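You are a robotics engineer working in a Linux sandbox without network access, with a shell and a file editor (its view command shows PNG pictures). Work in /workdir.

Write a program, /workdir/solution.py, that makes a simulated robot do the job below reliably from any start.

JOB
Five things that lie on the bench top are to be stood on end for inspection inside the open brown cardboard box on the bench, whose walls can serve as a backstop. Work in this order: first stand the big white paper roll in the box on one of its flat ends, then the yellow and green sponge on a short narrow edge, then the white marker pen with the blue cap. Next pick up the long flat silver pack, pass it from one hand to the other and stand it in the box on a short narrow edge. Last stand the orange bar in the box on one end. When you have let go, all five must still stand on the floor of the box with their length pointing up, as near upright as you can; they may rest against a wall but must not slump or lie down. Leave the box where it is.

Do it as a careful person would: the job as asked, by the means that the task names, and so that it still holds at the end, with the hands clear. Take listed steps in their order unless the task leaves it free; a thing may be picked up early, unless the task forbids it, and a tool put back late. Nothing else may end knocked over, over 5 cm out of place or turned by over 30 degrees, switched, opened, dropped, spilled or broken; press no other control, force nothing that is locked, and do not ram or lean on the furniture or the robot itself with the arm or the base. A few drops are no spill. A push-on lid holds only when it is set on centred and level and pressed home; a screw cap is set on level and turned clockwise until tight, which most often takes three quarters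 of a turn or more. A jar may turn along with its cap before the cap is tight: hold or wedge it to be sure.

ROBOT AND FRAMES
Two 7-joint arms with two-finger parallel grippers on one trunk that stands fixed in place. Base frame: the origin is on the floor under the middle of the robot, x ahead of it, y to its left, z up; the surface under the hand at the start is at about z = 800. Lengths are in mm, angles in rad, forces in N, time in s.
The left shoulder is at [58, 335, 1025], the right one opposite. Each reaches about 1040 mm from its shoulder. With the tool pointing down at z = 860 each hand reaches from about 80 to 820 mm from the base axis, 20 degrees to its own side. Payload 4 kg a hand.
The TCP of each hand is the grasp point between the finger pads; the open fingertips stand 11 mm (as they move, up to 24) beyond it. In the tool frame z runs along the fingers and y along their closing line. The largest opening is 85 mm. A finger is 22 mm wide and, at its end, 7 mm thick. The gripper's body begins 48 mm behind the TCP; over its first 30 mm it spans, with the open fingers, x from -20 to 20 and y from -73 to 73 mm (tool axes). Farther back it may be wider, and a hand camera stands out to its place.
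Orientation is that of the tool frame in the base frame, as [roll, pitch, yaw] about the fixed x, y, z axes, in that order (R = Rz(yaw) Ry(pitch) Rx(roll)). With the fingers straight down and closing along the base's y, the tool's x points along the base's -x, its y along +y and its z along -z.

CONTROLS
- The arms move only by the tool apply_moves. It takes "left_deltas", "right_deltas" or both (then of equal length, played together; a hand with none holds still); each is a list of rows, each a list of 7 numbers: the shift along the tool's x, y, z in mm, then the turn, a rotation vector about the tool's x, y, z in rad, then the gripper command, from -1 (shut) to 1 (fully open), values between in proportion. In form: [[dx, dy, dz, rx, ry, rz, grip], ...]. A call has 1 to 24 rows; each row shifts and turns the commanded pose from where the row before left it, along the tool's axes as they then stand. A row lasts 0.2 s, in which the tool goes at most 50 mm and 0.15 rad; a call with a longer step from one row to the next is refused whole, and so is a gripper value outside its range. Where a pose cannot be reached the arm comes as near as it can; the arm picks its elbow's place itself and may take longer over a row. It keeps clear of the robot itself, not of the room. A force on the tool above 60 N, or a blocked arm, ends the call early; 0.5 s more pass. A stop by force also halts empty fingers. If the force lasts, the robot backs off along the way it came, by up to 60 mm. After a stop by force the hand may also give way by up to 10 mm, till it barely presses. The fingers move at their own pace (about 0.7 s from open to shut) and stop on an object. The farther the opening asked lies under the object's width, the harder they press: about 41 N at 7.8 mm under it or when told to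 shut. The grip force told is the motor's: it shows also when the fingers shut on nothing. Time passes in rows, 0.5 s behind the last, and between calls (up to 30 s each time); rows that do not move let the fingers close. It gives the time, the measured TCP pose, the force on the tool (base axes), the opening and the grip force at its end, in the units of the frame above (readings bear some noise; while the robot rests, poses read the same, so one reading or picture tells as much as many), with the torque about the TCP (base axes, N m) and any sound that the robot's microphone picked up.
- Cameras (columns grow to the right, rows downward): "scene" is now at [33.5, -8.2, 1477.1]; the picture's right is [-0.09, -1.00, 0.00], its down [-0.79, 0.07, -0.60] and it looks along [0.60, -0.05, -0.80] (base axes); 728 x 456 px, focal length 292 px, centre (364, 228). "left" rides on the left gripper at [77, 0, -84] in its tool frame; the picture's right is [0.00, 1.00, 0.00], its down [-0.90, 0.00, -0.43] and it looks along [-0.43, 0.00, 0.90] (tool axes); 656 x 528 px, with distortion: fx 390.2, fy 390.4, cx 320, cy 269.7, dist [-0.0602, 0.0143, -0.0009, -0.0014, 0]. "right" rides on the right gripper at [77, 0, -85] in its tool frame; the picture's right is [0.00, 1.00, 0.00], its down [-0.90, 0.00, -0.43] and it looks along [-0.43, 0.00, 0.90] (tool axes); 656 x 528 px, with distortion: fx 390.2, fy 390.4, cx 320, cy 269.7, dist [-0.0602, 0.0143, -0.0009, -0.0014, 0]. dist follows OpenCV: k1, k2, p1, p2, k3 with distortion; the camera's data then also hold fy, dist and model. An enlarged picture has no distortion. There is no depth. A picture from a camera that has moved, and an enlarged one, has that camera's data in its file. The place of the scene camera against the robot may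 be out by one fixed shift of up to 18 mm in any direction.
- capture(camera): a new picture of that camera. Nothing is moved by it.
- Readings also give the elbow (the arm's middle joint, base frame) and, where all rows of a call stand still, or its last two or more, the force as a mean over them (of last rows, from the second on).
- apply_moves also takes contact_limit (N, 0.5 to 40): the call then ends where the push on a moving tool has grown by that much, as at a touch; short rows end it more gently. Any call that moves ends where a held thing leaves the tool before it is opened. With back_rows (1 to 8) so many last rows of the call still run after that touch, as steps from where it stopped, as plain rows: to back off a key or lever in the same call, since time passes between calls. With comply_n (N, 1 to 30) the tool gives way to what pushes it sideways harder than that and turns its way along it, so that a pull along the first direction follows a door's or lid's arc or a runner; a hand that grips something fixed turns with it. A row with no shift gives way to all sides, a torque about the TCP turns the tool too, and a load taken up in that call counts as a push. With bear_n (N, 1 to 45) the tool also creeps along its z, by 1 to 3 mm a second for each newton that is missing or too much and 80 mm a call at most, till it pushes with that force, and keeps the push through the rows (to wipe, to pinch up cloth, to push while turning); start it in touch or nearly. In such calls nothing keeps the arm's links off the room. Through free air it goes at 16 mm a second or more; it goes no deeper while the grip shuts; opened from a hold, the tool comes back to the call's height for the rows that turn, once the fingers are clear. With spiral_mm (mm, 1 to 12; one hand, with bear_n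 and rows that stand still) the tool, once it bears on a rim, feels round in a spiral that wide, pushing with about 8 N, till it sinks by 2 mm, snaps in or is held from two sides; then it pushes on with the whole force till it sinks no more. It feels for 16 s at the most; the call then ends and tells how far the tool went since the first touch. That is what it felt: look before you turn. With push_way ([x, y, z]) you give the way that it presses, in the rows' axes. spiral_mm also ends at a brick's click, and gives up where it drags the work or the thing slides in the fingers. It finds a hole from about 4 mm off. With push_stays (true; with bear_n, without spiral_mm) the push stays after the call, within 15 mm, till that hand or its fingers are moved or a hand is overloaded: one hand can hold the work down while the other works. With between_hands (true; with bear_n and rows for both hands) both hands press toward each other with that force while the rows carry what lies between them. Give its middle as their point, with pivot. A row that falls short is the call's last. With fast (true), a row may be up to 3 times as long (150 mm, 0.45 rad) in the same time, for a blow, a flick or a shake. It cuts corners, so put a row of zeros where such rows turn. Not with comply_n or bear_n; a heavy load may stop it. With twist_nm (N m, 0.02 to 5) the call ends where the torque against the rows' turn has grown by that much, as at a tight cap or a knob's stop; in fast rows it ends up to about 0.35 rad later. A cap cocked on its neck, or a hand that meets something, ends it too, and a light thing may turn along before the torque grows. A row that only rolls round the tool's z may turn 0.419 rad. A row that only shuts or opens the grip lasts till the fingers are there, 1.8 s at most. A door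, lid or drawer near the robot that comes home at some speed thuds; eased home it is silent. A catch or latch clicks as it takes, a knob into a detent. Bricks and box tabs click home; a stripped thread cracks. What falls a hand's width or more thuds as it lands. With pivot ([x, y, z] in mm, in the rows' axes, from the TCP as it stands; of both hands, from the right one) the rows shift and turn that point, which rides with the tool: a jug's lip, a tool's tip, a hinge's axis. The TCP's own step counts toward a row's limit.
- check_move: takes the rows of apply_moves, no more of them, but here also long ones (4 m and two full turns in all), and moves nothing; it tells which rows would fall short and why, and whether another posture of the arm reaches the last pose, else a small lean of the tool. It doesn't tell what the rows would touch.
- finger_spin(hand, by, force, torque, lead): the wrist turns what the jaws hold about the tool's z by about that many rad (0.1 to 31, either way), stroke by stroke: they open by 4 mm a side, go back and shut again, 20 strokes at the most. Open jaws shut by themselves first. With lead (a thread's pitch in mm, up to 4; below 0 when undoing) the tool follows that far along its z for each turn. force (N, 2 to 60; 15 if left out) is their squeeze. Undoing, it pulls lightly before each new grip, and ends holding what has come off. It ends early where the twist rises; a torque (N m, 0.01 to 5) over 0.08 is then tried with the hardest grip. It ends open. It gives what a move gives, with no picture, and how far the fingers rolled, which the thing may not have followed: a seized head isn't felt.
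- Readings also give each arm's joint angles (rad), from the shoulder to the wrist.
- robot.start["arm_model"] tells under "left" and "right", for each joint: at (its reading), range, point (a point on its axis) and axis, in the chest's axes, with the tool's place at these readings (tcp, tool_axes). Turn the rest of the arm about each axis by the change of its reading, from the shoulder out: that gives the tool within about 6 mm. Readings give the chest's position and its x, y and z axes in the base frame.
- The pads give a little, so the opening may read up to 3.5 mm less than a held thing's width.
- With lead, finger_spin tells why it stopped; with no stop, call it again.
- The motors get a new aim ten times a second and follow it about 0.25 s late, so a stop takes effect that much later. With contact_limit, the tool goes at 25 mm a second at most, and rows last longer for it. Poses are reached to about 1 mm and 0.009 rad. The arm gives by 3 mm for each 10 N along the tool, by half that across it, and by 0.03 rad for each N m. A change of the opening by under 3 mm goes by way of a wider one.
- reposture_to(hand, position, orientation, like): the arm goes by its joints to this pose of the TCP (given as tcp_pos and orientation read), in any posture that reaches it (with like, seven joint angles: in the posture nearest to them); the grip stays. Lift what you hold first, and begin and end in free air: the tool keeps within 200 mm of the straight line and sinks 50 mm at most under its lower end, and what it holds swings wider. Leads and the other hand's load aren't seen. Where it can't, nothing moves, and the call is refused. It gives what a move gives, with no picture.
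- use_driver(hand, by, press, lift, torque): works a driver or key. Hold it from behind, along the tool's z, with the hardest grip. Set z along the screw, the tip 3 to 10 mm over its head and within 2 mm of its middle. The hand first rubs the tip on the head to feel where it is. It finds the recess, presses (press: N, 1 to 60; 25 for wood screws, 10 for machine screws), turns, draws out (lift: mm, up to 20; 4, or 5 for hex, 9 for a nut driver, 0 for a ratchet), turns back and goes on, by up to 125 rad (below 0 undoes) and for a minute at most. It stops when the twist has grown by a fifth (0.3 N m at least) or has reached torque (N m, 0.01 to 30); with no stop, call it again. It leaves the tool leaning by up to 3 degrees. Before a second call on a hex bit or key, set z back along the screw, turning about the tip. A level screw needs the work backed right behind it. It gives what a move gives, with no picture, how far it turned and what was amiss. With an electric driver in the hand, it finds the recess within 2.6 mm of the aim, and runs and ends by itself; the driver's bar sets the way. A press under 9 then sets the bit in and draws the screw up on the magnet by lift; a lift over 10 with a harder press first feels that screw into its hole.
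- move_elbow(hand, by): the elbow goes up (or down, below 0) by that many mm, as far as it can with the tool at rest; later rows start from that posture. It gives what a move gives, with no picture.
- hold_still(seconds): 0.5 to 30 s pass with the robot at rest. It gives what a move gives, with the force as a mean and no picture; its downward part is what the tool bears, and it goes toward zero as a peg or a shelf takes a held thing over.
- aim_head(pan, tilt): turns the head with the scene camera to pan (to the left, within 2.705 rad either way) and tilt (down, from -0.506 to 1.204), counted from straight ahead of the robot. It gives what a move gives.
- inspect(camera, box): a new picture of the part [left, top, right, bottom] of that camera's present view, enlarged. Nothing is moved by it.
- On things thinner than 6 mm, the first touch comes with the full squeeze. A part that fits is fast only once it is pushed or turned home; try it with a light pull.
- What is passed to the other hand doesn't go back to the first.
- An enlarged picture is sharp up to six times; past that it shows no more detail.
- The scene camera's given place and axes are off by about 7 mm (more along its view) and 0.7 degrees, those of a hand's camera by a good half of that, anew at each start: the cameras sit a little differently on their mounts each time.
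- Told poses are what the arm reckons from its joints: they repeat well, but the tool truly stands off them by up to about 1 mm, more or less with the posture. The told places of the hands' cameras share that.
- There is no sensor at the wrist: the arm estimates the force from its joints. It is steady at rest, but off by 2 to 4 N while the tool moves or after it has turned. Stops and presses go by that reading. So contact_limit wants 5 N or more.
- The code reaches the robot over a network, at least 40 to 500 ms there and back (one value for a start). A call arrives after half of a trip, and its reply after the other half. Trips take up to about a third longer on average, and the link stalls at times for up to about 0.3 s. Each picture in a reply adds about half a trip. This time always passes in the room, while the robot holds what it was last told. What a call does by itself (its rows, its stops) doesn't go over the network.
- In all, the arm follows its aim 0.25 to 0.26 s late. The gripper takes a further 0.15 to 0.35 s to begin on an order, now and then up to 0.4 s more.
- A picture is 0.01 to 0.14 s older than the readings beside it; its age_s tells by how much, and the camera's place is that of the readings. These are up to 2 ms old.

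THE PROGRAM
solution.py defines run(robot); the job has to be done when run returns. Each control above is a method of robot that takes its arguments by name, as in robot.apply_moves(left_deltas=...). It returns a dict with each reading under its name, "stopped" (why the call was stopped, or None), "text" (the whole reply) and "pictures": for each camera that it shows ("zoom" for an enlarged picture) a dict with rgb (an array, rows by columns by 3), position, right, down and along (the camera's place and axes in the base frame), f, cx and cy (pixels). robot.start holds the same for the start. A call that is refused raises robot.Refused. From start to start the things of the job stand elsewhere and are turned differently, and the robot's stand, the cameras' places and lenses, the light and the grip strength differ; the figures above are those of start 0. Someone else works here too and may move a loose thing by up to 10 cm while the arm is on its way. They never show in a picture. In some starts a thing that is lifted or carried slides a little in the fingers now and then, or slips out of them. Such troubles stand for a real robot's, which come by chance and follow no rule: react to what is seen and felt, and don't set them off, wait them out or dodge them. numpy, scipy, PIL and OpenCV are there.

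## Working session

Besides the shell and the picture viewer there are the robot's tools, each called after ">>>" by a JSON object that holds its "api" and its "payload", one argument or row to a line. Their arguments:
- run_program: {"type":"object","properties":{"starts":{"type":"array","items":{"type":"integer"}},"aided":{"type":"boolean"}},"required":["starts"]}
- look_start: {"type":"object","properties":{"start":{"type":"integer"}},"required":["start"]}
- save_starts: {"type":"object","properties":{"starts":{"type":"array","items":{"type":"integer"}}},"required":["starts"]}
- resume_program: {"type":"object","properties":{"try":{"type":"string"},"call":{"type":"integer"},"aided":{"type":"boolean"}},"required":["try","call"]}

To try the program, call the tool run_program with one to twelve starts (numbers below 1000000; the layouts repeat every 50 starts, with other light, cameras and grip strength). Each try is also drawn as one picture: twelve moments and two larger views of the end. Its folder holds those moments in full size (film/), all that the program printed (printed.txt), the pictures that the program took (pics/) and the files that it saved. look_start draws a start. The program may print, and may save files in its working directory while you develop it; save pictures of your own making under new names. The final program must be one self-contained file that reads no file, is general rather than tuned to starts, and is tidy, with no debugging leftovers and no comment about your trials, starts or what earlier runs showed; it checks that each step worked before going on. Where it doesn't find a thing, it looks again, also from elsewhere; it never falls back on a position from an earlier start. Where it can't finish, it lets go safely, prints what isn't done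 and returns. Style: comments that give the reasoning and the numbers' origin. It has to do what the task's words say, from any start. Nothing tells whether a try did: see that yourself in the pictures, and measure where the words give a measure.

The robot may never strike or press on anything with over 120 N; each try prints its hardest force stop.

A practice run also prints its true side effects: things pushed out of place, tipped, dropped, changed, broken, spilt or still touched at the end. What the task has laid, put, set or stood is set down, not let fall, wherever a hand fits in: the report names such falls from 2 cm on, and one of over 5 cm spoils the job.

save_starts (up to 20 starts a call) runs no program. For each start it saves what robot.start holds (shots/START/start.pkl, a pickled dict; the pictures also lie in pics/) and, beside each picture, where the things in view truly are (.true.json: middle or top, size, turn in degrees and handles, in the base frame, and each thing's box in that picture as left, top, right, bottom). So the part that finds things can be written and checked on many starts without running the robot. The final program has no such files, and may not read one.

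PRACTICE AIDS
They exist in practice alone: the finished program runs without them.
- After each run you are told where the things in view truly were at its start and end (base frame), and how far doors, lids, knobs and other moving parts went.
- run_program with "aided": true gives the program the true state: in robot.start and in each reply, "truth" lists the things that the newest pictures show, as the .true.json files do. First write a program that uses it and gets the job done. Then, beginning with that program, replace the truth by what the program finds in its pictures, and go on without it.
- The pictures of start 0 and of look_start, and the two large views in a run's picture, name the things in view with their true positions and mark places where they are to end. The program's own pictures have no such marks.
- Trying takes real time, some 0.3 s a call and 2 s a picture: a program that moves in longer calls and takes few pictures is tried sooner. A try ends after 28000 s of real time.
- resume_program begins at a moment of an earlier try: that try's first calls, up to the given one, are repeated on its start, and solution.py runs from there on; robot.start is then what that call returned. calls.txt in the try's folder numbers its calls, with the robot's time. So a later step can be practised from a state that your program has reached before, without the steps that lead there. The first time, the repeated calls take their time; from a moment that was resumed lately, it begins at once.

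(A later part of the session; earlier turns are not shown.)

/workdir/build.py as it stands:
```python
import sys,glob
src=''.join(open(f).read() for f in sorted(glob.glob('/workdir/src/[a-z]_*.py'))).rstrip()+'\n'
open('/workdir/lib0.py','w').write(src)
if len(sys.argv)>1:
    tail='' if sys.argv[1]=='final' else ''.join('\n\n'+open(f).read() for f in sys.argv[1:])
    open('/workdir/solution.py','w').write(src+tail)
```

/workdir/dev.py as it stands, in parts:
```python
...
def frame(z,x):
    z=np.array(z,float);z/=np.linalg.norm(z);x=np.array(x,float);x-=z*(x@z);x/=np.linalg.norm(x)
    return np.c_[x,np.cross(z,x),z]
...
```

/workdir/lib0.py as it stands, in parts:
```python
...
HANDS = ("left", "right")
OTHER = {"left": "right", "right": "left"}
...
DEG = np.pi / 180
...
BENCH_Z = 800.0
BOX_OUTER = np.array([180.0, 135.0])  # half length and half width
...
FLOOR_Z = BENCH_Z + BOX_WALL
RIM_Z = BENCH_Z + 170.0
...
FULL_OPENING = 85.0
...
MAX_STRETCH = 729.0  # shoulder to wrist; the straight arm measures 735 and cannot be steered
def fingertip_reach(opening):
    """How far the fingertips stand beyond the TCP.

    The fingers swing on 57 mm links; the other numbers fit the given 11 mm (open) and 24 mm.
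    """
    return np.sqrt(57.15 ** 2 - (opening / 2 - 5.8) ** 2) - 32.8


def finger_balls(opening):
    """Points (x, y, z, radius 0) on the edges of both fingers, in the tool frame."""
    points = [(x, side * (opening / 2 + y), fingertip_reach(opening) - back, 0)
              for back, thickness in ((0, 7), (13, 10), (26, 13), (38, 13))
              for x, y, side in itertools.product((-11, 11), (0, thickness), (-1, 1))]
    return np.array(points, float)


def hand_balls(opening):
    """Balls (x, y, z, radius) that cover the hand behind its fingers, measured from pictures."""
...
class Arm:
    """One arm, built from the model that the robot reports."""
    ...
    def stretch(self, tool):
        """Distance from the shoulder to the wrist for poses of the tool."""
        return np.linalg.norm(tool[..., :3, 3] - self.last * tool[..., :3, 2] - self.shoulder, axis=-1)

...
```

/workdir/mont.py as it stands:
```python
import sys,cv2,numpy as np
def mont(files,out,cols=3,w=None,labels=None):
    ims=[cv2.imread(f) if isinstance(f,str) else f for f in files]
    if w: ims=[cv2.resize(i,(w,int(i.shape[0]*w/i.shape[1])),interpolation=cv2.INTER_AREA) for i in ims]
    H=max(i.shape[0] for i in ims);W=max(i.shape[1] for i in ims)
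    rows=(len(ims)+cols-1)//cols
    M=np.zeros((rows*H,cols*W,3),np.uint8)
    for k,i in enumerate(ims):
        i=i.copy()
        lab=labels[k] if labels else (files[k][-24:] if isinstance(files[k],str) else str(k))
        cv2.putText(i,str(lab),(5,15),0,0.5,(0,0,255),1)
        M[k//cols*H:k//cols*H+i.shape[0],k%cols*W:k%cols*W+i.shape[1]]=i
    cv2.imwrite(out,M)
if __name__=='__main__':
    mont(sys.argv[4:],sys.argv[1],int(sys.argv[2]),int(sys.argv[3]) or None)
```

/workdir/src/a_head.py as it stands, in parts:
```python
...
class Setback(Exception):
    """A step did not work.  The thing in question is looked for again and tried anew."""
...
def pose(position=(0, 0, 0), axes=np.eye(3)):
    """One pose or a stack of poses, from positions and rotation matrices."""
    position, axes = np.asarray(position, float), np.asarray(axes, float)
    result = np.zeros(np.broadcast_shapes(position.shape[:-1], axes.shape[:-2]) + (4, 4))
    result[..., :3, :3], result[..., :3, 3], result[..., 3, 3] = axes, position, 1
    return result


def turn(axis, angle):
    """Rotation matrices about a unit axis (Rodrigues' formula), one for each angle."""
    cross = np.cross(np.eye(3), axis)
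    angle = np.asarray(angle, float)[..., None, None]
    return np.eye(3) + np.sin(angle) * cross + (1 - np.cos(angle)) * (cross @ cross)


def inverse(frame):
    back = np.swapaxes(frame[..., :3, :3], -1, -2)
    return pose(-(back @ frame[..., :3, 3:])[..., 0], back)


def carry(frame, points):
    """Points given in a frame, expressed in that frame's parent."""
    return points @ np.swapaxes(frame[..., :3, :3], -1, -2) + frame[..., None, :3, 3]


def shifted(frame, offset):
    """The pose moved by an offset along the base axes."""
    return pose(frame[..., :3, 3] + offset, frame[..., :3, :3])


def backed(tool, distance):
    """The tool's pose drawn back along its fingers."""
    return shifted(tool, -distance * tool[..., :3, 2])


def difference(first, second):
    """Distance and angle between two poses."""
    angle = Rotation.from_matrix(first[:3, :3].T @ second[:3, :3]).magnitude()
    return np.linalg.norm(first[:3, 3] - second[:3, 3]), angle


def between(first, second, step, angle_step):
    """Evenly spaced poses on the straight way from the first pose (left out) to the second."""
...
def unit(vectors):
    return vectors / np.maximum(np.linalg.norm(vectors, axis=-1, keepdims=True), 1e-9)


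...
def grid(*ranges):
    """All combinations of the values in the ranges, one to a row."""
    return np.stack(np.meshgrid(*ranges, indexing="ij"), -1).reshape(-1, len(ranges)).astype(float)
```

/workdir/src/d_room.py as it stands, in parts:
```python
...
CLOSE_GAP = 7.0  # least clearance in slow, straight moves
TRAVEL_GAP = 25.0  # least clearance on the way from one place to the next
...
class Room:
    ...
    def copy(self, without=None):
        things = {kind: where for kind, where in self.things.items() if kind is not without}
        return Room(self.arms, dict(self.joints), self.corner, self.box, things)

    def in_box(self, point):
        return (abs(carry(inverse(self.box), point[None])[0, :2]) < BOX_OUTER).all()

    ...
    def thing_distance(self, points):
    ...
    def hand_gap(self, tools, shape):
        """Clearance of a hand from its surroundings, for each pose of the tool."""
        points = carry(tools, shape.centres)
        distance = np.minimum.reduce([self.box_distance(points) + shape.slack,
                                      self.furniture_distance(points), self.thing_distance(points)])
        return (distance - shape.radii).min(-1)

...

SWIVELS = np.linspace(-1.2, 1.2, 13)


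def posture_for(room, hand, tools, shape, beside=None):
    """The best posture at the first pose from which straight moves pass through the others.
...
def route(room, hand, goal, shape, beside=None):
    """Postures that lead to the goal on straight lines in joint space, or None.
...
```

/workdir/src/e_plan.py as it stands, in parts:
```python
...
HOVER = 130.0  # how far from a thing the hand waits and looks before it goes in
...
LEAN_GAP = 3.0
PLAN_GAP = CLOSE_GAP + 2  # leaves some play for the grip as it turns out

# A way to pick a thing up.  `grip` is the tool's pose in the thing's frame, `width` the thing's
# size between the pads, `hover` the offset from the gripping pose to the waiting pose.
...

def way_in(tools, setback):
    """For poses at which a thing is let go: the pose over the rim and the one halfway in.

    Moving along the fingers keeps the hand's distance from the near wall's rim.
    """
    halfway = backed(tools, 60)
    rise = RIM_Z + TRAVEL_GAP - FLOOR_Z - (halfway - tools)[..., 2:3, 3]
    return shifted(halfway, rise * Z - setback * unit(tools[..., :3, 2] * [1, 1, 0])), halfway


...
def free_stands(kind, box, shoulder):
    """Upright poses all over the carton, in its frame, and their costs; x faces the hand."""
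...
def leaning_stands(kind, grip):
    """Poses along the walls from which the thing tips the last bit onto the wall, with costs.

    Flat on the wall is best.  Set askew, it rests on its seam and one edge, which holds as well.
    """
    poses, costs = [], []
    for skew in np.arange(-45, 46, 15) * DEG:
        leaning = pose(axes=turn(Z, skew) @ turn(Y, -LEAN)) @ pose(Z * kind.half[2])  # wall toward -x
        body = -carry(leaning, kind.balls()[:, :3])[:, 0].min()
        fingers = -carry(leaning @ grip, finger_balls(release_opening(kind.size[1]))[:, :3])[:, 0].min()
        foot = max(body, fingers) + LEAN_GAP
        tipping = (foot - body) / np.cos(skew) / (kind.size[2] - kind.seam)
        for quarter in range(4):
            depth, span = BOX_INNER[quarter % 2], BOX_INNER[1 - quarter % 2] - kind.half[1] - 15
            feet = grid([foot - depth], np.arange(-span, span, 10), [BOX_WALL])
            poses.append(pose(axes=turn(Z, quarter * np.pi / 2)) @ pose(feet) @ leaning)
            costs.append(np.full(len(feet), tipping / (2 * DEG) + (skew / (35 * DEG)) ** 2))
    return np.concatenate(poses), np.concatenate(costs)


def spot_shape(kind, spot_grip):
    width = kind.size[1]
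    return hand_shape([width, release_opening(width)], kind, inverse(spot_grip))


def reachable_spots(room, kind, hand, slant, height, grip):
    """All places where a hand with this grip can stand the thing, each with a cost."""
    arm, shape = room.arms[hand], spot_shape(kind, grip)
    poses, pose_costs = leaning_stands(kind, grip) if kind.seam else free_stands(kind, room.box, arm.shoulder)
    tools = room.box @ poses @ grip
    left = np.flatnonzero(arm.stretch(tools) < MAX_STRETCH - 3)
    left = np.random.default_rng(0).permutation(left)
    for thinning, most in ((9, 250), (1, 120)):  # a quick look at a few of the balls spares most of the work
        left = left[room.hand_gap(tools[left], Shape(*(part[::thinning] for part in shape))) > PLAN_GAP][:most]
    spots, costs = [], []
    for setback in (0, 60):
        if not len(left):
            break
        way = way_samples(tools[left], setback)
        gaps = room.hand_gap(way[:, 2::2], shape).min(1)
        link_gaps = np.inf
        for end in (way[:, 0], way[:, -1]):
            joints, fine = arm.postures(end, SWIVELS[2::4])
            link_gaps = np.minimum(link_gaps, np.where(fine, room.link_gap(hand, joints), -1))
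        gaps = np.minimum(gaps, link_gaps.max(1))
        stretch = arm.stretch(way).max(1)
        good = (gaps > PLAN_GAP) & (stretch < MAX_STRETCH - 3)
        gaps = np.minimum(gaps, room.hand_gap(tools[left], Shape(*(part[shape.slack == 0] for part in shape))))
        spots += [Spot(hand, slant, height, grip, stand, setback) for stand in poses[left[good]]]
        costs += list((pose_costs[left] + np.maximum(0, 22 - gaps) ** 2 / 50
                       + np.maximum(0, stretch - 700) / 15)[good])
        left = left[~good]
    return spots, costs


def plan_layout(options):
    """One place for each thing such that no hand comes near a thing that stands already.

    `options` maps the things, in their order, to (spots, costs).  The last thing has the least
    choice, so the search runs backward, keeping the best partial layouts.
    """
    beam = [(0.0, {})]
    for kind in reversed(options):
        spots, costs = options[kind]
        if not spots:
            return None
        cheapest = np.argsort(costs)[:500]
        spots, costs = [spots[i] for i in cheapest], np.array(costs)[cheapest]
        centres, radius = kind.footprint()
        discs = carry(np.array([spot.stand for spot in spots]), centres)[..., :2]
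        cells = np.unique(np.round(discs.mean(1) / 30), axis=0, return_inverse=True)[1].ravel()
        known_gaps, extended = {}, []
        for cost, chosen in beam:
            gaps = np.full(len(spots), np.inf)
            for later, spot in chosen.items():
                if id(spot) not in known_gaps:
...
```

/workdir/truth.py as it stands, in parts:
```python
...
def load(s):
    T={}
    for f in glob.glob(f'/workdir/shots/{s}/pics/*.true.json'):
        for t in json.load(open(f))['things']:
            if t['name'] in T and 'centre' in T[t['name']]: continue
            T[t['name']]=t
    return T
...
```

```bash
cd /workdir; cat > src/c_things.py <<'E'
# ------------------------------------------------------------------------------------------
# The things and the ways to grip them
# ------------------------------------------------------------------------------------------

@dataclass(frozen=True)
class Kind:
    """A thing of the job.  Its own frame has x through its thickness, y across, z lengthwise."""
    name: str
    size: tuple
    ends: tuple  # (1 or -1: which end of z is to be the top, height of the grip over the middle)
    slants: tuple  # of the hand from the vertical as it stands the thing up, in degrees
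    is_round: bool = False
    is_soft: bool = False
    seam: float = 0.0  # length over which a wrapper runs out into its thin crimped end

    @property
    def half(self):
        return np.array(self.size) / 2

    def footprint(self):
        """Centres and the radius of discs that cover it as it stands, seen from above."""
        x, y, _ = self.half
        if self.is_round:
            return np.zeros((1, 3)), y
        return np.outer([-2 / 3, 0, 2 / 3], Y * y), np.hypot(x, y / 3)

    def outline(self):
        """Points on its surface."""
        x, y, z = self.half
        if self.is_round:
            ring = y * turn(Z, np.arange(8) * 45 * DEG)[:, :2, 0]
        else:
            ring = grid([-x, x], [-y, 0, y])
        points = [(*point, height) for height in np.linspace(self.seam - z, z - self.seam, 6) for point in ring]
        return np.array(points + [(0, side, end) for side in (-y, 0, y) for end in (-z, z) if self.seam])


# Gripping high up keeps the hand near the carton's rim.  The pen (cap at -z) stands on either
# end, but is always held by its barrel, because the clip on the cap would cock it.
ROLL = Kind("paper roll", (66, 66, 80), ((1, 20),), (20, 30, 42, 50, 58), is_round=True)
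SPONGE = Kind("sponge", (32, 60, 90), ((1, 23),), (20, 30, 42, 50, 58), is_soft=True)
PEN = Kind("marker pen", (18, 18, 135), ((1, 35), (-1, 4)), (46, 53, 60, 68), is_round=True)
PACK = Kind("silver pack", (20, 49, 166), ((1, 44),), (50, 60, 68, 75), seam=20)
BAR = Kind("orange bar", (28, 30, 125), ((1, 23),), (46, 53, 60, 68), seam=22)
ORDER = (ROLL, SPONGE, PEN, PACK, BAR)

PAD_MIDDLE = 12.0  # the part of the pad that bears lies this far behind the fingertip
TIP_GAP = 3.0  # between the fingertips and the surface that the gripped thing lies against
HALF_TURN = pose(axes=turn(X, np.pi))
LYING = np.c_[Z, -Y, X]  # the axes of a thing that lies flat, with its length along x


def upright(top):
    """The thing's own frame within a frame whose z points to the end that is to be the top."""
    return np.eye(4) if top > 0 else HALF_TURN


def symmetries(kind, where):
    """The poses that stand for the same placement of a thing.

    A round thing is taken with x as far up as can be, or from all sides if it stands.
    """
    if not kind.is_round:
        angles = [0, np.pi]
    elif abs(where[2, 2]) > 0.9:
        angles = np.arange(12) * 30 * DEG
    else:
        angles = [np.arctan2(where[2, 1], where[2, 0])]
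    poses = where @ pose(axes=turn(Z, angles))
    return poses if len(kind.ends) == 2 else np.concatenate([poses, poses @ HALF_TURN])


def side_grip(kind, slant, top, height):
    """A grip, that is the tool's pose in the thing's frame.

    The fingers close across y.  They come from the side of +x, at `slant` degrees from the
    length, with the camera toward the top.  They stop short of the far face, and of a thing
    that is to lean they take only the nearer part, which keeps them off the wall.
    """
    thickness, width, _ = kind.size
    sin, cos = np.sin(slant * DEG), np.cos(slant * DEG)
    depth = min(thickness - TIP_GAP, 19 if kind.seam else np.inf)  # of the fingertips' corner
    middle = max(0, thickness / 2 - depth + PAD_MIDDLE * sin + 11 * abs(cos))
    pad = pose([middle, 0, height], np.c_[[-cos, 0, sin], Y, [-sin, 0, -cos]])
    return upright(top) @ backed(pad, fingertip_reach(width) - PAD_MIDDLE)


def side_grips(kind, slants):
    return [side_grip(kind, slant, *end) for slant in slants for end in kind.ends]


def top_of(grip):
    """The end that a grip makes the top, which is where the camera is."""
    return np.sign(grip[2, 0])


def free_opening(kind):
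    """An opening that leaves room for a few mm of error on each side of a thing."""
    return min(FULL_OPENING, kind.size[1] + 26)


def release_opening(kind):
    return min(FULL_OPENING, kind.size[1] + 14)


# A hand's shape for collision checks: balls in the tool frame, and for each the distance by
# which it may come nearer than the rest to the bench and the carton.
Shape = namedtuple("Shape", "centres radii slack")


def hand_shape(openings, kind=None, grip=None):
    """The hand at the given openings, with the thing that it holds, if any.

    Fingertips are meant to work close to a surface, and a held thing is meant to touch it.
    """
    parts = [(hand_balls(opening), 0) for opening in openings]
    parts += [(finger_balls(opening), 8) for opening in openings]
    if kind:
        points = carry(inverse(grip), kind.outline())
        parts.append((np.c_[points, np.zeros(len(points))], 12))
    balls = np.unique(np.concatenate([np.c_[part, np.full(len(part), slack)] for part, slack in parts]), axis=0)
    return Shape(balls[:, :3], balls[:, 3], balls[:, 4])


def carrying_shape(kind, grip):
    return hand_shape([kind.size[1]], kind, grip)


def placing_shape(kind, grip):
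    return hand_shape([kind.size[1], release_opening(kind)], kind, grip)


E
python3 - <<'E'
p='src/e_plan.py'; s=open(p).read()
old=s[s.index('# A way to pick a thing up'):s.index('def way_in')]
new='''# A way for a hand to get to a thing at `where`, or to bring it there.  `hover` is the offset
# from the gripping pose to the waiting pose; `joints` and `end_joints` are the postures in them.
Reach = namedtuple("Reach", "cost hand where grip hover joints end_joints")

# A place in the carton.  `stand` is the upright thing's pose in the carton's frame.  The way in
# starts `setback` nearer to the robot than straight above.
Spot = namedtuple("Spot", "hand grip stand setback")


def cheapest(reaches):
    return min(filter(None, reaches), key=lambda reach: reach.cost, default=None)


def plan_reach(room, hand, kind, where, grip, beside=None):
    """How the hand gets to this grip on a thing, or None."""
    room, tool = room.copy(without=kind), where @ grip
    if tool[2, 2] > -0.2 or room.arms[hand].stretch(tool) > MAX_STRETCH:
        return None
    shape = hand_shape([free_opening(kind), kind.size[1]], kind, grip)
    if room.hand_gap(tool, shape) < CLOSE_GAP:
        return None
    for steepness in (0.25, 1.5):  # in along the fingers shows the thing best; steeper needs less room
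        hover = HOVER * unit(steepness * Z - tool[:3, 2])
        if room.in_box(where[:3, 3]):
            hover *= (RIM_Z + TRAVEL_GAP - FLOOR_Z) / hover[2]
        found = posture_for(room, hand, [shifted(tool, hover), tool], shape, beside)
        if found:
            return Reach(found[0] + steepness / 3, hand, where, grip, hover, *found[1:])
    return None


def plan_pick(room, hand, kind, where, grips, beside=None):
    """The best of the grips that the hand can take on a thing, or None."""
    return cheapest(plan_reach(room, hand, kind, variant, grip, beside)
                    for variant in symmetries(kind, where) for grip in grips)


def plan_transfer(room, kind, hand, grip, places, spot, in_air):
    """Bring a held thing to one of the places, at which the hand of the spot can get its grip.

    Returns the reaches of both, or None.  Unless the thing stays in the air, the first hand is
    gone by the time the second comes.
    """
    bare = hand_shape([kind.size[1]], kind, grip)
    places = places[room.hand_gap(places @ grip, bare) > CLOSE_GAP]
    places = places[room.thing_distance(carry(places, kind.outline())).min(1) > 45]
    found = []
    for where in np.random.default_rng(0).permutation(places)[:300]:
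        bring = plan_reach(room, hand, kind, where, grip)
        if not bring:
            continue
        later = room.copy()
        later.joints[hand] = bring.end_joints if in_air or hand == spot.hand else PARK
        beside = hand_shape([free_opening(kind), kind.size[1]]) if in_air else None
        fetch = plan_pick(later, spot.hand, kind, where, [spot.grip], beside)
        if fetch:
            found.append((bring, fetch))
        if len(found) == 12:
            break
    return min(found, key=lambda pair: pair[0].cost + pair[1].cost, default=None)


def bench_places(room, kind, grip, standing):
    """Poses on the free front part of the bench, well away from its edges."""
    x, y, yaw = grid(room.corner[0] + np.arange(100, 300, 45), np.arange(-300, 301, 50), np.arange(24) * 15 * DEG).T
    if standing:
        places = pose(np.c_[x, y, np.full_like(x, BENCH_Z + kind.half[2])], turn(Z, yaw)) @ upright(top_of(grip))
    else:
        places = pose(np.c_[x, y, np.full_like(x, BENCH_Z + kind.half[0])], turn(Z, yaw) @ LYING)
    return places[abs(carry(inverse(room.box), places[:, :3, 3])[:, :2] / (BOX_OUTER + 110)).max(1) > 1]


def air_places(room, giver):
    """Level poses a little over the bench, with the giver's end toward the giver's side."""
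    side = np.sign(room.arms[giver].shoulder[1])
    x, y, yaw = grid(room.corner[0] + np.arange(100, 250, 45), np.arange(-150, 151, 50), np.arange(45, 136, 15) * DEG).T
    return pose(np.c_[x, y, np.full_like(x, BENCH_Z + 75)], turn(Z, side * yaw) @ LYING)


'''
s=s.replace(old,new)
s=s.replace("kind.balls()[:, :3]","kind.outline()").replace("release_opening(kind.size[1])","release_opening(kind)")
old=s[s.index('def spot_shape'):s.index('    tools = room.box @ poses @ grip')]
new='''def reachable_spots(room, kind, hand, grip):
    """The places where a hand with this grip can stand the thing, and their costs."""
    arm, shape = room.arms[hand], placing_shape(kind, grip)
    poses, pose_costs = leaning_stands(kind, grip) if kind.seam else free_stands(kind, room.box, arm.shoulder)
    poses = poses @ upright(top_of(grip))
'''
s=s.replace(old,new).replace("Spot(hand, slant, height, grip,","Spot(hand, grip,").replace("spot_shape(","placing_shape(")
s=s.replace('''        cheapest = np.argsort(costs)[:500]
        spots, costs = [spots[i] for i in cheapest], np.array(costs)[cheapest]''','''        kept = np.argsort(costs)[:500]
        spots, costs = [spots[i] for i in kept], np.array(costs)[kept]''')
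s=s.replace('''def plan_layout(options):''','''def spot_options(room, kind, hands):
    """The places for a thing with any of its grips.  A grip that needs a regrip costs more."""
    options = [], []
    for hand, grip in itertools.product(hands, side_grips(kind, kind.slants)):
        spots, costs = reachable_spots(room, kind, hand, grip)
        if spots:
            is_direct = kind is PACK or kind not in room.things or plan_pick(room, hand, kind, room.things[kind], [grip])
            options[0].extend(spots)
            options[1].extend(cost + (0 if is_direct else REGRIP_COST) for cost in costs)
    return options


def plan_layout(options):''')
s=s.replace("PLAN_GAP = CLOSE_GAP + 2 ","REGRIP_COST = 3.0\nPLAN_GAP = CLOSE_GAP + 2 ")
open(p,'w').write(s)
p='src/d_room.py'; s=open(p).read()
s=s.replace("SWIVELS = np.linspace(-1.2, 1.2, 13)\n","SWIVELS = np.linspace(-1.2, 1.2, 13)\nPARK = np.array([0, -0.45, 0, 2.1, 0, 1.49, 0])  # the hand hangs beside the trunk, short of the bench\n")
open(p,'w').write(s)
E
cat > src/f_bot.py <<'E'
# ------------------------------------------------------------------------------------------
# Driving the robot
# ------------------------------------------------------------------------------------------

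class Bot:
    """The robot's controls in terms of poses and openings.  A stopped move raises a Setback."""

    def __init__(self, robot):
        self.robot = robot
        self.room = Room({hand: Arm(robot.start, hand) for hand in HANDS}, {})
        self.note(robot.start)
        self.openings = {hand: self.width(hand) for hand in HANDS}  # as ordered

    def note(self, reply):
        self.reading = reply
        self.room.joints.update({hand: np.array(reply[f"{hand}_joint angles"]) for hand in HANDS})
        return reply["stopped"]

    def tool(self, hand):
        axes = Rotation.from_euler("xyz", self.reading[f"{hand}_orientation"]).as_matrix()
        return pose(self.reading[f"{hand}_tcp_pos"], axes)

    def width(self, hand):
        return self.reading[f"{hand}_width"]

    def rows(self, hand, poses):
        steps = inverse(np.array([self.tool(hand), *poses[:-1]])) @ poses
        grip = np.clip(2 * self.openings[hand] / FULL_OPENING - 1, -1, 1)
        return np.c_[steps[:, :3, 3], Rotation.from_matrix(steps[:, :3, :3]).as_rotvec(), np.full(len(steps), grip)]

    def play(self, paths, **options):
        """Run the hands through equally many poses each.  Returns why they stopped, if they did."""
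        rows = {f"{hand}_deltas": self.rows(hand, poses) for hand, poses in paths.items()}
        for first in range(0, max(map(len, rows.values())), 24):
            part = {name: deltas[first:first + 24].tolist() for name, deltas in rows.items()}
            if self.note(self.robot.apply_moves(**part, **options)):
                return self.reading["stopped"]
        return None

    def glide(self, hand, *goals, step=30, **options):
        """Move on straight lines, `step` mm to a row."""
        poses = [self.tool(hand)]
        for goal in goals:
            poses.extend(between(poses[-1], goal, step, 0.1))
        if self.play({hand: np.array(poses[1:])}, **options):
            raise Setback(f"the {hand} hand was stopped: {self.reading['stopped']}")

    def set_opening(self, hand, opening):
        if opening != self.openings[hand]:
            self.openings[hand] = opening
            self.play({hand: self.tool(hand)[None]})

    def travel(self, hand, goal, shape, beside=None):
        """Go to a posture on a way that is clear of everything."""
        arm = self.room.arms[hand]
        path = route(self.room, hand, goal, shape, beside)
        if path is None:
            raise Setback(f"the {hand} arm finds no free way")
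        for corner in path:
            # Short legs keep the robot on the planned line and within its own limits.
            legs = int(abs(corner - self.room.joints[hand]).max() / 0.8) + 1
            for joints in np.linspace(self.room.joints[hand], corner, legs + 1)[1:]:
                tool = arm.tool(joints)
                angles = Rotation.from_matrix(tool[:3, :3]).as_euler("xyz")
                try:
                    reply = self.robot.reposture_to(hand=hand, position=tool[:3, 3].tolist(),
                                                    orientation=angles.tolist(), like=joints.tolist())
                except self.robot.Refused as refusal:
                    raise Setback(f"the {hand} arm cannot go that way: {refusal}") from None
                if self.note(reply):
                    raise Setback(f"the {hand} arm was stopped: {reply['stopped']}")

    def park(self, hand):
        """Take an empty hand out of the other's way and out of the scene camera's view."""
        goal = np.r_[PARK[:6], np.clip(self.room.joints[hand][6], -2.6, 2.6)]
        if abs(goal - self.room.joints[hand]).max() > 0.3:
            self.travel(hand, goal, hand_shape([self.openings[hand]]))

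    def touch_down(self, hand, goal):
        """Lower a held thing until it bears, which is expected to be at the goal.

        The force reading wanders, so a touch that comes early counts only if it repeats.
        """
        last = np.inf
        for _ in range(4):
            path = between(self.tool(hand), shifted(goal, -10 * Z), 2, 0.1)
            if not self.play({hand: path}, contact_limit=5):
                raise Setback("it met nothing to stand on")
            height = self.tool(hand)[2, 3] - goal[2, 3]
            if height < 2.5 or height > last - 1:
                break
            last = height
        return height


E
cat > src/m_job.py <<'E'
# ------------------------------------------------------------------------------------------
# The job
# ------------------------------------------------------------------------------------------

Hold = namedtuple("Hold", "kind hand grip")


class Job:
    def __init__(self, robot):
        self.bot = Bot(robot)
        self.room = self.bot.room
        self.eyes = Eyes(self.bot)
        self.layout = {}
        self.hold = None
        self.pack_hand = None  # the hand that the pack has been passed to
        self.standing = []

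    def run(self):
        self.eyes.survey()
        for kind in ORDER:
            for _ in range(14):
                try:
                    self.advance(kind)
                except Setback as setback:
                    print(f"{kind.name}: {setback}")
                    if self.hold and not self.still_holds():
                        self.hold = None
                if kind in self.standing:
                    break
        for hand in HANDS:
            self.bot.park(hand)

    def hands_for(self, kind):
        return [self.pack_hand] if kind is PACK and self.pack_hand else HANDS

    def spot_for(self, kind):
        if kind not in self.layout:
            to_do = [later for later in ORDER if later not in self.standing]
            options = {later: spot_options(self.room.copy(without=None), later, self.hands_for(later)) for later in to_do}
            found = plan_layout(options)
            if not found:
                raise Setback("no layout")
            self.layout = found[0]
        return self.layout[kind]

    def advance(self, kind):
        """Take the next step with a thing."""
        if not self.hold:
            self.fetch(kind)
        elif kind is PACK and not self.pack_hand:
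            self.pass_over()
        else:
            spot = self.spot_for(kind)
            distance, angle = difference(spot.grip, self.hold.grip)
            if spot.hand == self.hold.hand and distance < 15 and angle < 8 * DEG:
                self.put_in_box(spot)
            else:
                self.put_on_bench(spot)

    def fetch(self, kind):
        """Pick a thing up: with the grip that stands it in the carton if possible, else any."""
        for hand in HANDS:
            self.bot.park(hand)
        self.eyes.look_round(kind)
        where, spot = self.room.things[kind], self.spot_for(kind)
        if kind is PACK and not self.pack_hand:
            reach = plan_pick(self.room, OTHER[spot.hand], kind, where, side_grips(kind, (60, 70, 80)))
        else:
            reach = plan_pick(self.room, spot.hand, kind, where, [spot.grip]) or cheapest(
                plan_pick(self.room, hand, kind, where, side_grips(kind, (60, 72))) for hand in self.hands_for(kind))
        if not reach:
            raise Setback("no hand can grip it where it is")
        self.take(kind, reach)
        self.bot.glide(reach.hand, shifted(self.bot.tool(reach.hand), reach.hover))
        self.check_hold()

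    def take(self, kind, reach, beside=None):
        """Go to a thing, looking at it on the way, and grip it."""
        bot, hand, where = self.bot, reach.hand, reach.where
        bot.set_opening(hand, free_opening(kind))
        bot.travel(hand, reach.joints, hand_shape([free_opening(kind)]), beside)
        waiting = bot.tool(hand)
        try:
            where = self.eyes.follow(kind, hand, where)
            bot.glide(hand, shifted(where @ reach.grip, reach.hover * 45 / np.linalg.norm(reach.hover)))
            where = self.eyes.follow(kind, hand, where)
            bot.glide(hand, where @ reach.grip, step=5, contact_limit=15)
            bot.set_opening(hand, kind.size[1] - 15 if kind.is_soft else 0)
            if not kind.is_soft and abs(bot.width(hand) - kind.size[1]) > 4:
                raise Setback(f"the fingers closed to {bot.width(hand):.0f} mm")
        except Setback:
            bot.set_opening(hand, free_opening(kind))
            bot.glide(hand, waiting)
            raise
        self.hold = Hold(kind, hand, reach.grip)
        del self.room.things[kind]

    def still_holds(self):
        kind, hand, _ = self.hold
        return self.bot.width(hand) > kind.size[1] - 8 or kind.is_soft

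    def check_hold(self):
        if not self.still_holds():
            raise Setback("it slipped out of the fingers")
        self.hold = self.hold._replace(grip=self.eyes.in_hand(*self.hold))

    def let_go(self, opening):
        kind, hand, grip = self.hold
        self.room.things[kind] = self.bot.tool(hand) @ inverse(grip)
        self.bot.set_opening(hand, opening)
        self.hold = None

    def pass_over(self):
        kind, giver, grip = self.hold
        spot = self.spot_for(kind)
        found = plan_transfer(self.room, kind, giver, grip, air_places(self.room, giver), spot, in_air=True)
        if not found:
            raise Setback("the hands find no place to meet")
        bring, fetch = found
        self.bot.travel(giver, bring.joints, carrying_shape(kind, grip))
        self.bot.glide(giver, bring.where @ grip)
        self.check_hold()
        self.room.things[kind] = bring.where
        given = self.hold
        self.take(kind, fetch, beside=hand_shape([kind.size[1]]))
        self.pack_hand = spot.hand
        self.bot.set_opening(giver, free_opening(kind))
        self.bot.glide(giver, shifted(self.bot.tool(giver), bring.hover))
        self.bot.travel(giver, np.r_[PARK[:6], self.room.joints[giver][6]], hand_shape([free_opening(kind)]), carrying_shape(kind, spot.grip))
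        self.bot.glide(spot.hand, shifted(self.bot.tool(spot.hand), 60 * Z))
        self.check_hold()

    def put_on_bench(self, spot):
        """Set the held thing down where it can be gripped as its place in the carton needs."""
        kind, hand, grip = self.hold
        for standing in (False, True):
            found = plan_transfer(self.room, kind, hand, grip, bench_places(self.room, kind, grip, standing), spot, in_air=False)
            if found:
                break
        else:
            raise Setback("there is no place to set it down")
        bring = found[0]
        self.bot.travel(hand, bring.joints, carrying_shape(kind, grip))
        self.check_hold()
        goal = bring.where @ self.hold.grip
        self.bot.glide(hand, shifted(goal, 12 * Z))
        self.bot.touch_down(hand, goal)
        self.let_go(free_opening(kind))
        self.bot.glide(hand, shifted(self.bot.tool(hand), bring.hover))

    def put_in_box(self, spot):
        bot = self.bot
        kind, hand, grip = self.hold
        goal = self.room.box @ spot.stand @ grip
        found = posture_for(self.room, hand, [*way_in(goal, spot.setback), goal], placing_shape(kind, grip))
        if not found:
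            self.layout = {}
            raise Setback("its place in the carton is out of reach")
        bot.travel(hand, found[1], carrying_shape(kind, grip))
        self.check_hold()
        self.eyes.check_box(hand)
        goal = self.room.box @ spot.stand @ self.hold.grip
        entry, halfway = way_in(goal, spot.setback)
        try:
            bot.glide(hand, entry, halfway, step=20)
            self.check_hold()
            bot.glide(hand, shifted(goal, 10 * Z), step=8)
            bot.touch_down(hand, goal)
            self.let_go(release_opening(kind))
        finally:
            bot.glide(hand, halfway, step=12)
            bot.glide(hand, entry)
        if self.eyes.stands(kind, hand):
            self.standing.append(kind)


def run(robot):
    Job(robot).run()
E
cat > aided.py <<'E'
# ---- development only: truth in place of vision, and a log of pictures ----
import pickle as _pk, time as _time
_NAMES={ROLL:'till roll',SPONGE:'sponge',PEN:'marker pen',PACK:'dried fish pack',BAR:'crisp bar'}
np.set_printoptions(precision=1,suppress=True,linewidth=200)
def _truth_pose(k,t):
    c=np.array(t['centre'],float)
    if k is SPONGE:
        cs=np.array(t['corners']); e=max([cs[1]-cs[0],cs[2]-cs[1]],key=lambda v:np.hypot(*v[:2])); y=np.arctan2(e[1],e[0])
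    else: y=(t['yaw']+(90 if k.seam else 180))*DEG
    w=pose(c,turn(Z,y)@LYING)
    if k in (ROLL,PEN) and t.get('tilt',0)>80: w=pose(c)
    if k is SPONGE and c[2]>838: w=pose(c,turn(Z,y+np.pi/2))
    if k is BAR: w=shifted(w,-15*w[:3,2])
    return w
class Eyes:
    def __init__(s,bot): s.bot=bot; s.room=bot.room; s.n=0; s.dump(bot.robot.start,'start')
    def dump(s,r,tag,**k):
        s.n+=1
        P={c:{kk:(cv2.imencode('.png',v)[1] if kk=='rgb' else v) for kk,v in p.items()} for c,p in r['pictures'].items()}
        _pk.dump(dict(tag=tag,pictures=P,truth=r['truth'],tools={h:s.bot.tool(h) for h in HANDS},joints=dict(s.room.joints),widths={h:s.bot.width(h) for h in HANDS},box=s.room.box,things={kk.name:v for kk,v in s.room.things.items()},**k),open(f'd{s.n:03d}_{tag}.pkl','wb'))
        return {t['name']:t for t in r['truth']}
    def cap(s,cam,tag,**k): return s.dump(s.bot.robot.capture(camera=cam),tag,**k)
    def zoom(s,box,tag,**k): return s.dump(s.bot.robot.inspect(camera='scene',box=box),tag,**k)
    def setbox(s,T):
        out=[]
        for k,t in T.items():
            if 'flap' in k:
                a=unit(np.array(t['axis'][:2])); p=np.array(t['pivot'][:2]); n=np.array([-a[1],a[0]])
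                if n@(np.array(t['centre'][:2])-p)<0: n=-n
                h=180 if k[:4] in('left','righ') else 135
                out.append((np.arctan2(n[1],n[0])+(0 if h==180 else np.pi/2)+np.pi/2)%np.pi-np.pi/2)
        t=T.get('stock carton')
        if t and out:
            c=t.get('centre',t.get('top')); b=pose([*c[:2],800],turn(Z,out[0]))
            if s.room.box is not None and difference(b,s.room.box)[0]>1.5: print('BOX MOVED',b[:2,3],s.room.box[:2,3])
            s.room.box=b
    def survey(s):
        bot=s.bot; bot.note(bot.robot.aim_head(pan=0,tilt=0.83))
        q0=dict(s.room.joints)
        for roll in (1.6,3.2):
            bot.play({h:s.room.arms[h].tool(np.linspace(s.room.joints[h],q0[h]-np.eye(7)[6]*roll*np.sign(q0[h][6]),13)[1:]) for h in HANDS})
            for h in HANDS: s.cap(h,'calib')
        bot.play({h:s.room.arms[h].tool(np.linspace(s.room.joints[h],PARK+np.eye(7)[6]*-1.9,25)[1:]) for h in HANDS})
        for h in HANDS: s.cap(h,'calib')
        print(s.room.joints)
        T=s.cap('scene','survey'); s.setbox(T)
        s.room.corner=np.array(T['dried fish pack']['centre'][:2])-[470,-150]+[320,490]
        for b in ([60,170,380,370],[330,170,650,370],[205,40,525,240]): s.zoom(b,'tile')
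    def look_round(s,kind):
        T=s.cap('scene','round',kind=kind.name); s.setbox(T)
        for k,n in _NAMES.items():
            if n in T and not s.room.in_box(np.array(T[n]['centre'],float)): s.room.things[k]=_truth_pose(k,T[n])
        if kind not in s.room.things: raise Setback('not seen')
    def follow(s,kind,hand,where):
        t=s.cap(hand,'follow',kind=kind.name,hand=hand,guess=where).get(_NAMES[kind])
        if where[2,3]>860: print('  air',t,where[:3,3]); return where
        if not t: raise Setback('not seen at hover')
        w=min(symmetries(kind,_truth_pose(kind,t)),key=lambda v:difference(v,where)[1])
        d,a=difference(w,where)
        if d>2: print('  moved',d,a/DEG,'tcp dist',np.linalg.norm(s.bot.tool(hand)[:3,3]-w[:3,3]))
        if d>20 or a>16*DEG: raise Setback('moved')
        return w
    def in_hand(s,kind,hand,grip):
        t=s.cap(hand,'held',kind=kind.name,hand=hand,grip=grip).get(_NAMES[kind])
        w=s.bot.tool(hand)@inverse(grip)
        if t: print('  held',kind.name,f"t={s.bot.reading['time_s']:.0f}",'off',carry(inverse(w),np.array([t['centre']],float))[0],'tilt',t.get('tilt'),'exp',round(np.arcsin(w[2,2])/DEG),'w',s.bot.width(hand),s.bot.reading[hand+'_grasp_force'])
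        return grip
    def check_box(s,hand): s.setbox(s.cap(hand,'box',hand=hand))
    def stands(s,kind,hand):
        t=s.cap(hand,'stands',kind=kind.name,hand=hand).get(_NAMES[kind]); print('  stands',t,'exp',s.room.things[kind][:3,3]); return True
_td=Bot.touch_down
def _td2(s,hand,goal):
    h=_td(s,hand,goal); print('  touch',round(h,1),s.reading[hand+'_force']); return h
Bot.touch_down=_td2
_pl=plan_layout
def plan_layout(o):
    r=_pl(o)
    print('layout',r and round(r[1],1),r and ' '.join(f"{sp.hand[0]}{np.arccos(abs(sp.grip[2,2]))/DEG:.0f}t{top_of(sp.grip):.0f}({sp.stand[0,3]:.0f},{sp.stand[1,3]:.0f}"+(f" s{(np.degrees(np.arctan2(sp.stand[1,1],sp.stand[0,1]))+45.5)%90-45.5:.0f})" if k.seam else ")") for k,sp in r[0].items()))
    return r
E
python3 - <<'E'
import pickle
for s in range(50):
    d=pickle.load(open(f'/workdir/shots/{s}/start.pkl','rb')); print(s,d['left_joint angles'],d['right_joint angles']) if s%4==0 else 0
E
python3 build.py aided.py; python3 -c "import solution"
```

```text
0 [-0.367, 0.396, -0.827, 1.422, 0.29, 1.449, 2.686] [-0.037, 0.337, -0.696, 1.447, 0.215, 1.436, 2.48]
4 [-0.119, 0.309, -0.41, 1.433, 0.122, 1.426, 2.85] [0.037, 0.375, -0.672, 1.415, 0.232, 1.433, 2.435]
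8 [-0.202, 0.223, -0.714, 1.484, 0.147, 1.491, 2.634] [-0.436, 0.321, -1.087, 1.508, 0.284, 1.482, 2.485]
12 [-0.106, 0.246, -0.66, 1.388, 0.15, 1.559, 2.601] [-0.14, 0.332, -0.789, 1.513, 0.236, 1.395, 2.48]
16 [0.044, 0.15, -0.344, 1.482, 0.051, 1.517, 2.756] [0.188, 0.346, -0.485, 1.258, 0.159, 1.576, 2.494]
20 [0.014, 0.126, -0.342, 1.426, 0.042, 1.595, 2.789] [-0.424, 0.525, -1.091, 1.389, 0.463, 1.499, 2.501]
24 [-0.408, 0.34, -1.1, 1.471, 0.302, 1.511, 2.457] [-0.368, 0.222, -0.895, 1.421, 0.171, 1.58, 2.628]
28 [-0.101, 0.271, -0.672, 1.475, 0.168, 1.457, 2.569] [-0.279, 0.412, -0.761, 1.396, 0.283, 1.443, 2.667]
32 [2.142, -0.614, 1.429, 1.56, 0.613, 1.66, 2.461] [0.349, 0.401, -0.358, 1.246, 0.141, 1.515, 2.452]
36 [-0.059, 0.164, -0.463, 1.58, 0.073, 1.414, 2.733] [0.051, 0.326, -0.606, 1.368, 0.185, 1.501, 2.499]
40 [-0.82, 0.527, -1.489, 1.408, 0.529, 1.669, 2.543] [0.74, 0.295, -0.028, 1.187, 0.007, 1.66, 2.375]
44 [-0.007, 0.244, -0.511, 1.552, 0.12, 1.377, 2.625] [-0.058, 0.339, -0.714, 1.485, 0.223, 1.4, 2.475]
48 [0.14, 0.286, -0.401, 1.527, 0.113, 1.354, 2.59] [-0.578, 0.6, -1.33, 1.445, 0.581, 1.538, 2.417]
```

```bash
cd /workdir; python3 - <<'E'
s=open('aided.py').read()
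s=s.replace("bot.play({h:s.room.arms[h].tool(np.linspace(s.room.joints[h],PARK+np.eye(7)[6]*-1.9,25)[1:]) for h in HANDS})",
"""ends={h:s.room.arms[h].tool(PARK+np.eye(7)[6]*-2.2) for h in HANDS}
        bot.play({h:between(bot.tool(h),ends[h],1e9,difference(bot.tool(h),ends[h])[1]/19.5) for h in HANDS})""")
open('aided.py','w').write(s)
E
python3 build.py aided.py
```

```text
(no output)
```

>>> {"api": "run_program", "payload": {
  "starts": [0],
  "aided": true
}}

```text
start 0: the program crashed; ended at 17 s after 15 calls; force stops 0; side effects: none; picture: runs/012_start0/film.png
truly, at the start (base frame, mm): till roll middle [521.0, 393.0, 833.0], turned -126.0 degrees; sponge middle [508.0, 215.0, 816.0]; marker pen middle [435.0, 226.0, 809.0], turned 96.0 degrees; dried fish pack middle [470.0, -150.0, 810.0], turned -90.0 degrees; crisp bar middle [470.0, -350.0, 814.0], turned -90.0 degrees; left carton flap middle [610.0, -31.0, 904.0], turned to 12.0 degrees (shut 0.0, open 270.0); back carton flap middle [751.0, 171.0, 904.0], turned to 11.9 degrees (shut 0.0, open 270.0); top bench drawer middle [590.0, 104.0, 686.0], slid to 0.0 (shut 0.0, open 455.0); stock carton middle [796.0, 28.0, 885.0], turned 17.0 degrees; front carton flap middle [841.0, -116.0, 904.0], turned to 11.9 degrees (shut 0.0, open 270.0)
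truly, at the end (base frame, mm): till roll middle [521.0, 393.0, 833.0], turned -126.0 degrees; sponge middle [508.0, 215.0, 816.0]; marker pen middle [435.0, 226.0, 809.0], turned 96.0 degrees; dried fish pack middle [470.0, -150.0, 810.0], turned -90.0 degrees; crisp bar middle [470.0, -350.0, 814.0], turned -90.0 degrees
truly, parts that move: left carton flap turns from 0 (shut) to 270 (open) degrees: 12 at the start, 12 to 12 on the way, 12 at the end; back carton flap turns from 0 (shut) to 270 (open) degrees: 11.9 at the start, 11.9 to 11.9 on the way, 11.9 at the end; top bench drawer slides from 0 (shut) to 455 (open) mm: 0 at the start, 0 to 0 on the way, 0 at the end; front carton flap turns from 0 (shut) to 270 (open) degrees: 11.9 at the start, 11.9 to 11.9 on the way, 11.9 at the end
{'left': array([-0.2, -0.5, -0.1,  2.1, -0. ,  1.5, -2.1]), 'right': array([ 0. , -0.5,  0. ,  2.1,  0. ,  1.5, -2.2])}
Traceback (most recent call last):
  File "solution.py", line 1118, in run
    Job(robot).run()
    ~~~~~~~~~~~~~~^^
  File "solution.py", line 963, in run
    self.advance(kind)
    ~~~~~~~~~~~~^^^^^^
  File "solution.py", line 989, in advance
    self.fetch(kind)
    ~~~~~~~~~~^^^^^^
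  File "solution.py", line 1004, in fetch
    self.eyes.look_round(kind)
    ~~~~~~~~~~~~~~~~~~~~^^^^^^
  File "solution.py", line 1173, in look_round
    if n in T and not s.room.in_box(np.array(T[n]['centre'],float)): s.room.things[k]=_truth_pose(k,T[n])
                      ~~~~~~~~~~~~~^^^^^^^^^^^^^^^^^^^^^^^^^^^^^^^^
  File "solution.py", line 442, in in_box
    return (abs(carry(inverse(self.box), point[None])[0, :2]) < BOX_OUTER).all()
                      ~~~~~~~^^^^^^^^^^
  File "solution.py", line 64, in inverse
    back = np.swapaxes(frame[..., :3, :3], -1, -2)
                       ~~~~~^^^^^^^^^^^^^
TypeError: 'NoneType' object is not subscriptable
```

```bash
cd /workdir; python3 - <<'E'
import pickle,glob
for f in sorted(glob.glob('runs/012_start0/d*.pkl')):
    d=pickle.load(open(f,'rb')); print(f[-16:],[t['name'][:12] for t in d['truth']])
E
python3 mont.py v/m.png 4 480 runs/012_start0/pics/*.png
```

```text
0/d001_start.pkl ['till roll', 'sponge', 'marker pen', 'dried fish p', 'crisp bar', 'left carton ', 'back carton ', 'top bench dr', 'stock carton', 'front carton']
0/d002_calib.pkl ['till roll', 'sponge', 'marker pen', 'dried fish p', 'crisp bar', 'left carton ', 'back carton ', 'top bench dr', 'stock carton', 'front carton']
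0/d003_calib.pkl ['till roll', 'sponge', 'marker pen', 'dried fish p', 'crisp bar', 'left carton ', 'back carton ', 'top bench dr', 'stock carton', 'front carton']
0/d004_calib.pkl ['till roll', 'sponge', 'marker pen', 'dried fish p', 'crisp bar', 'left carton ', 'back carton ', 'top bench dr', 'stock carton', 'front carton']
0/d005_calib.pkl ['till roll', 'sponge', 'marker pen', 'dried fish p', 'crisp bar', 'left carton ', 'back carton ', 'top bench dr', 'stock carton', 'front carton']
0/d006_calib.pkl ['till roll', 'sponge', 'marker pen', 'dried fish p', 'crisp bar']
0/d007_calib.pkl ['till roll', 'sponge', 'marker pen', 'dried fish p', 'crisp bar']
/d008_survey.pkl ['till roll', 'sponge', 'marker pen', 'dried fish p', 'crisp bar']
t0/d009_tile.pkl ['till roll', 'sponge', 'marker pen', 'dried fish p', 'crisp bar']
t0/d010_tile.pkl ['till roll', 'sponge', 'marker pen', 'dried fish p', 'crisp bar']
t0/d011_tile.pkl ['till roll', 'sponge', 'marker pen', 'dried fish p', 'crisp bar']
0/d012_round.pkl ['till roll', 'sponge', 'marker pen', 'dried fish p', 'crisp bar']
```

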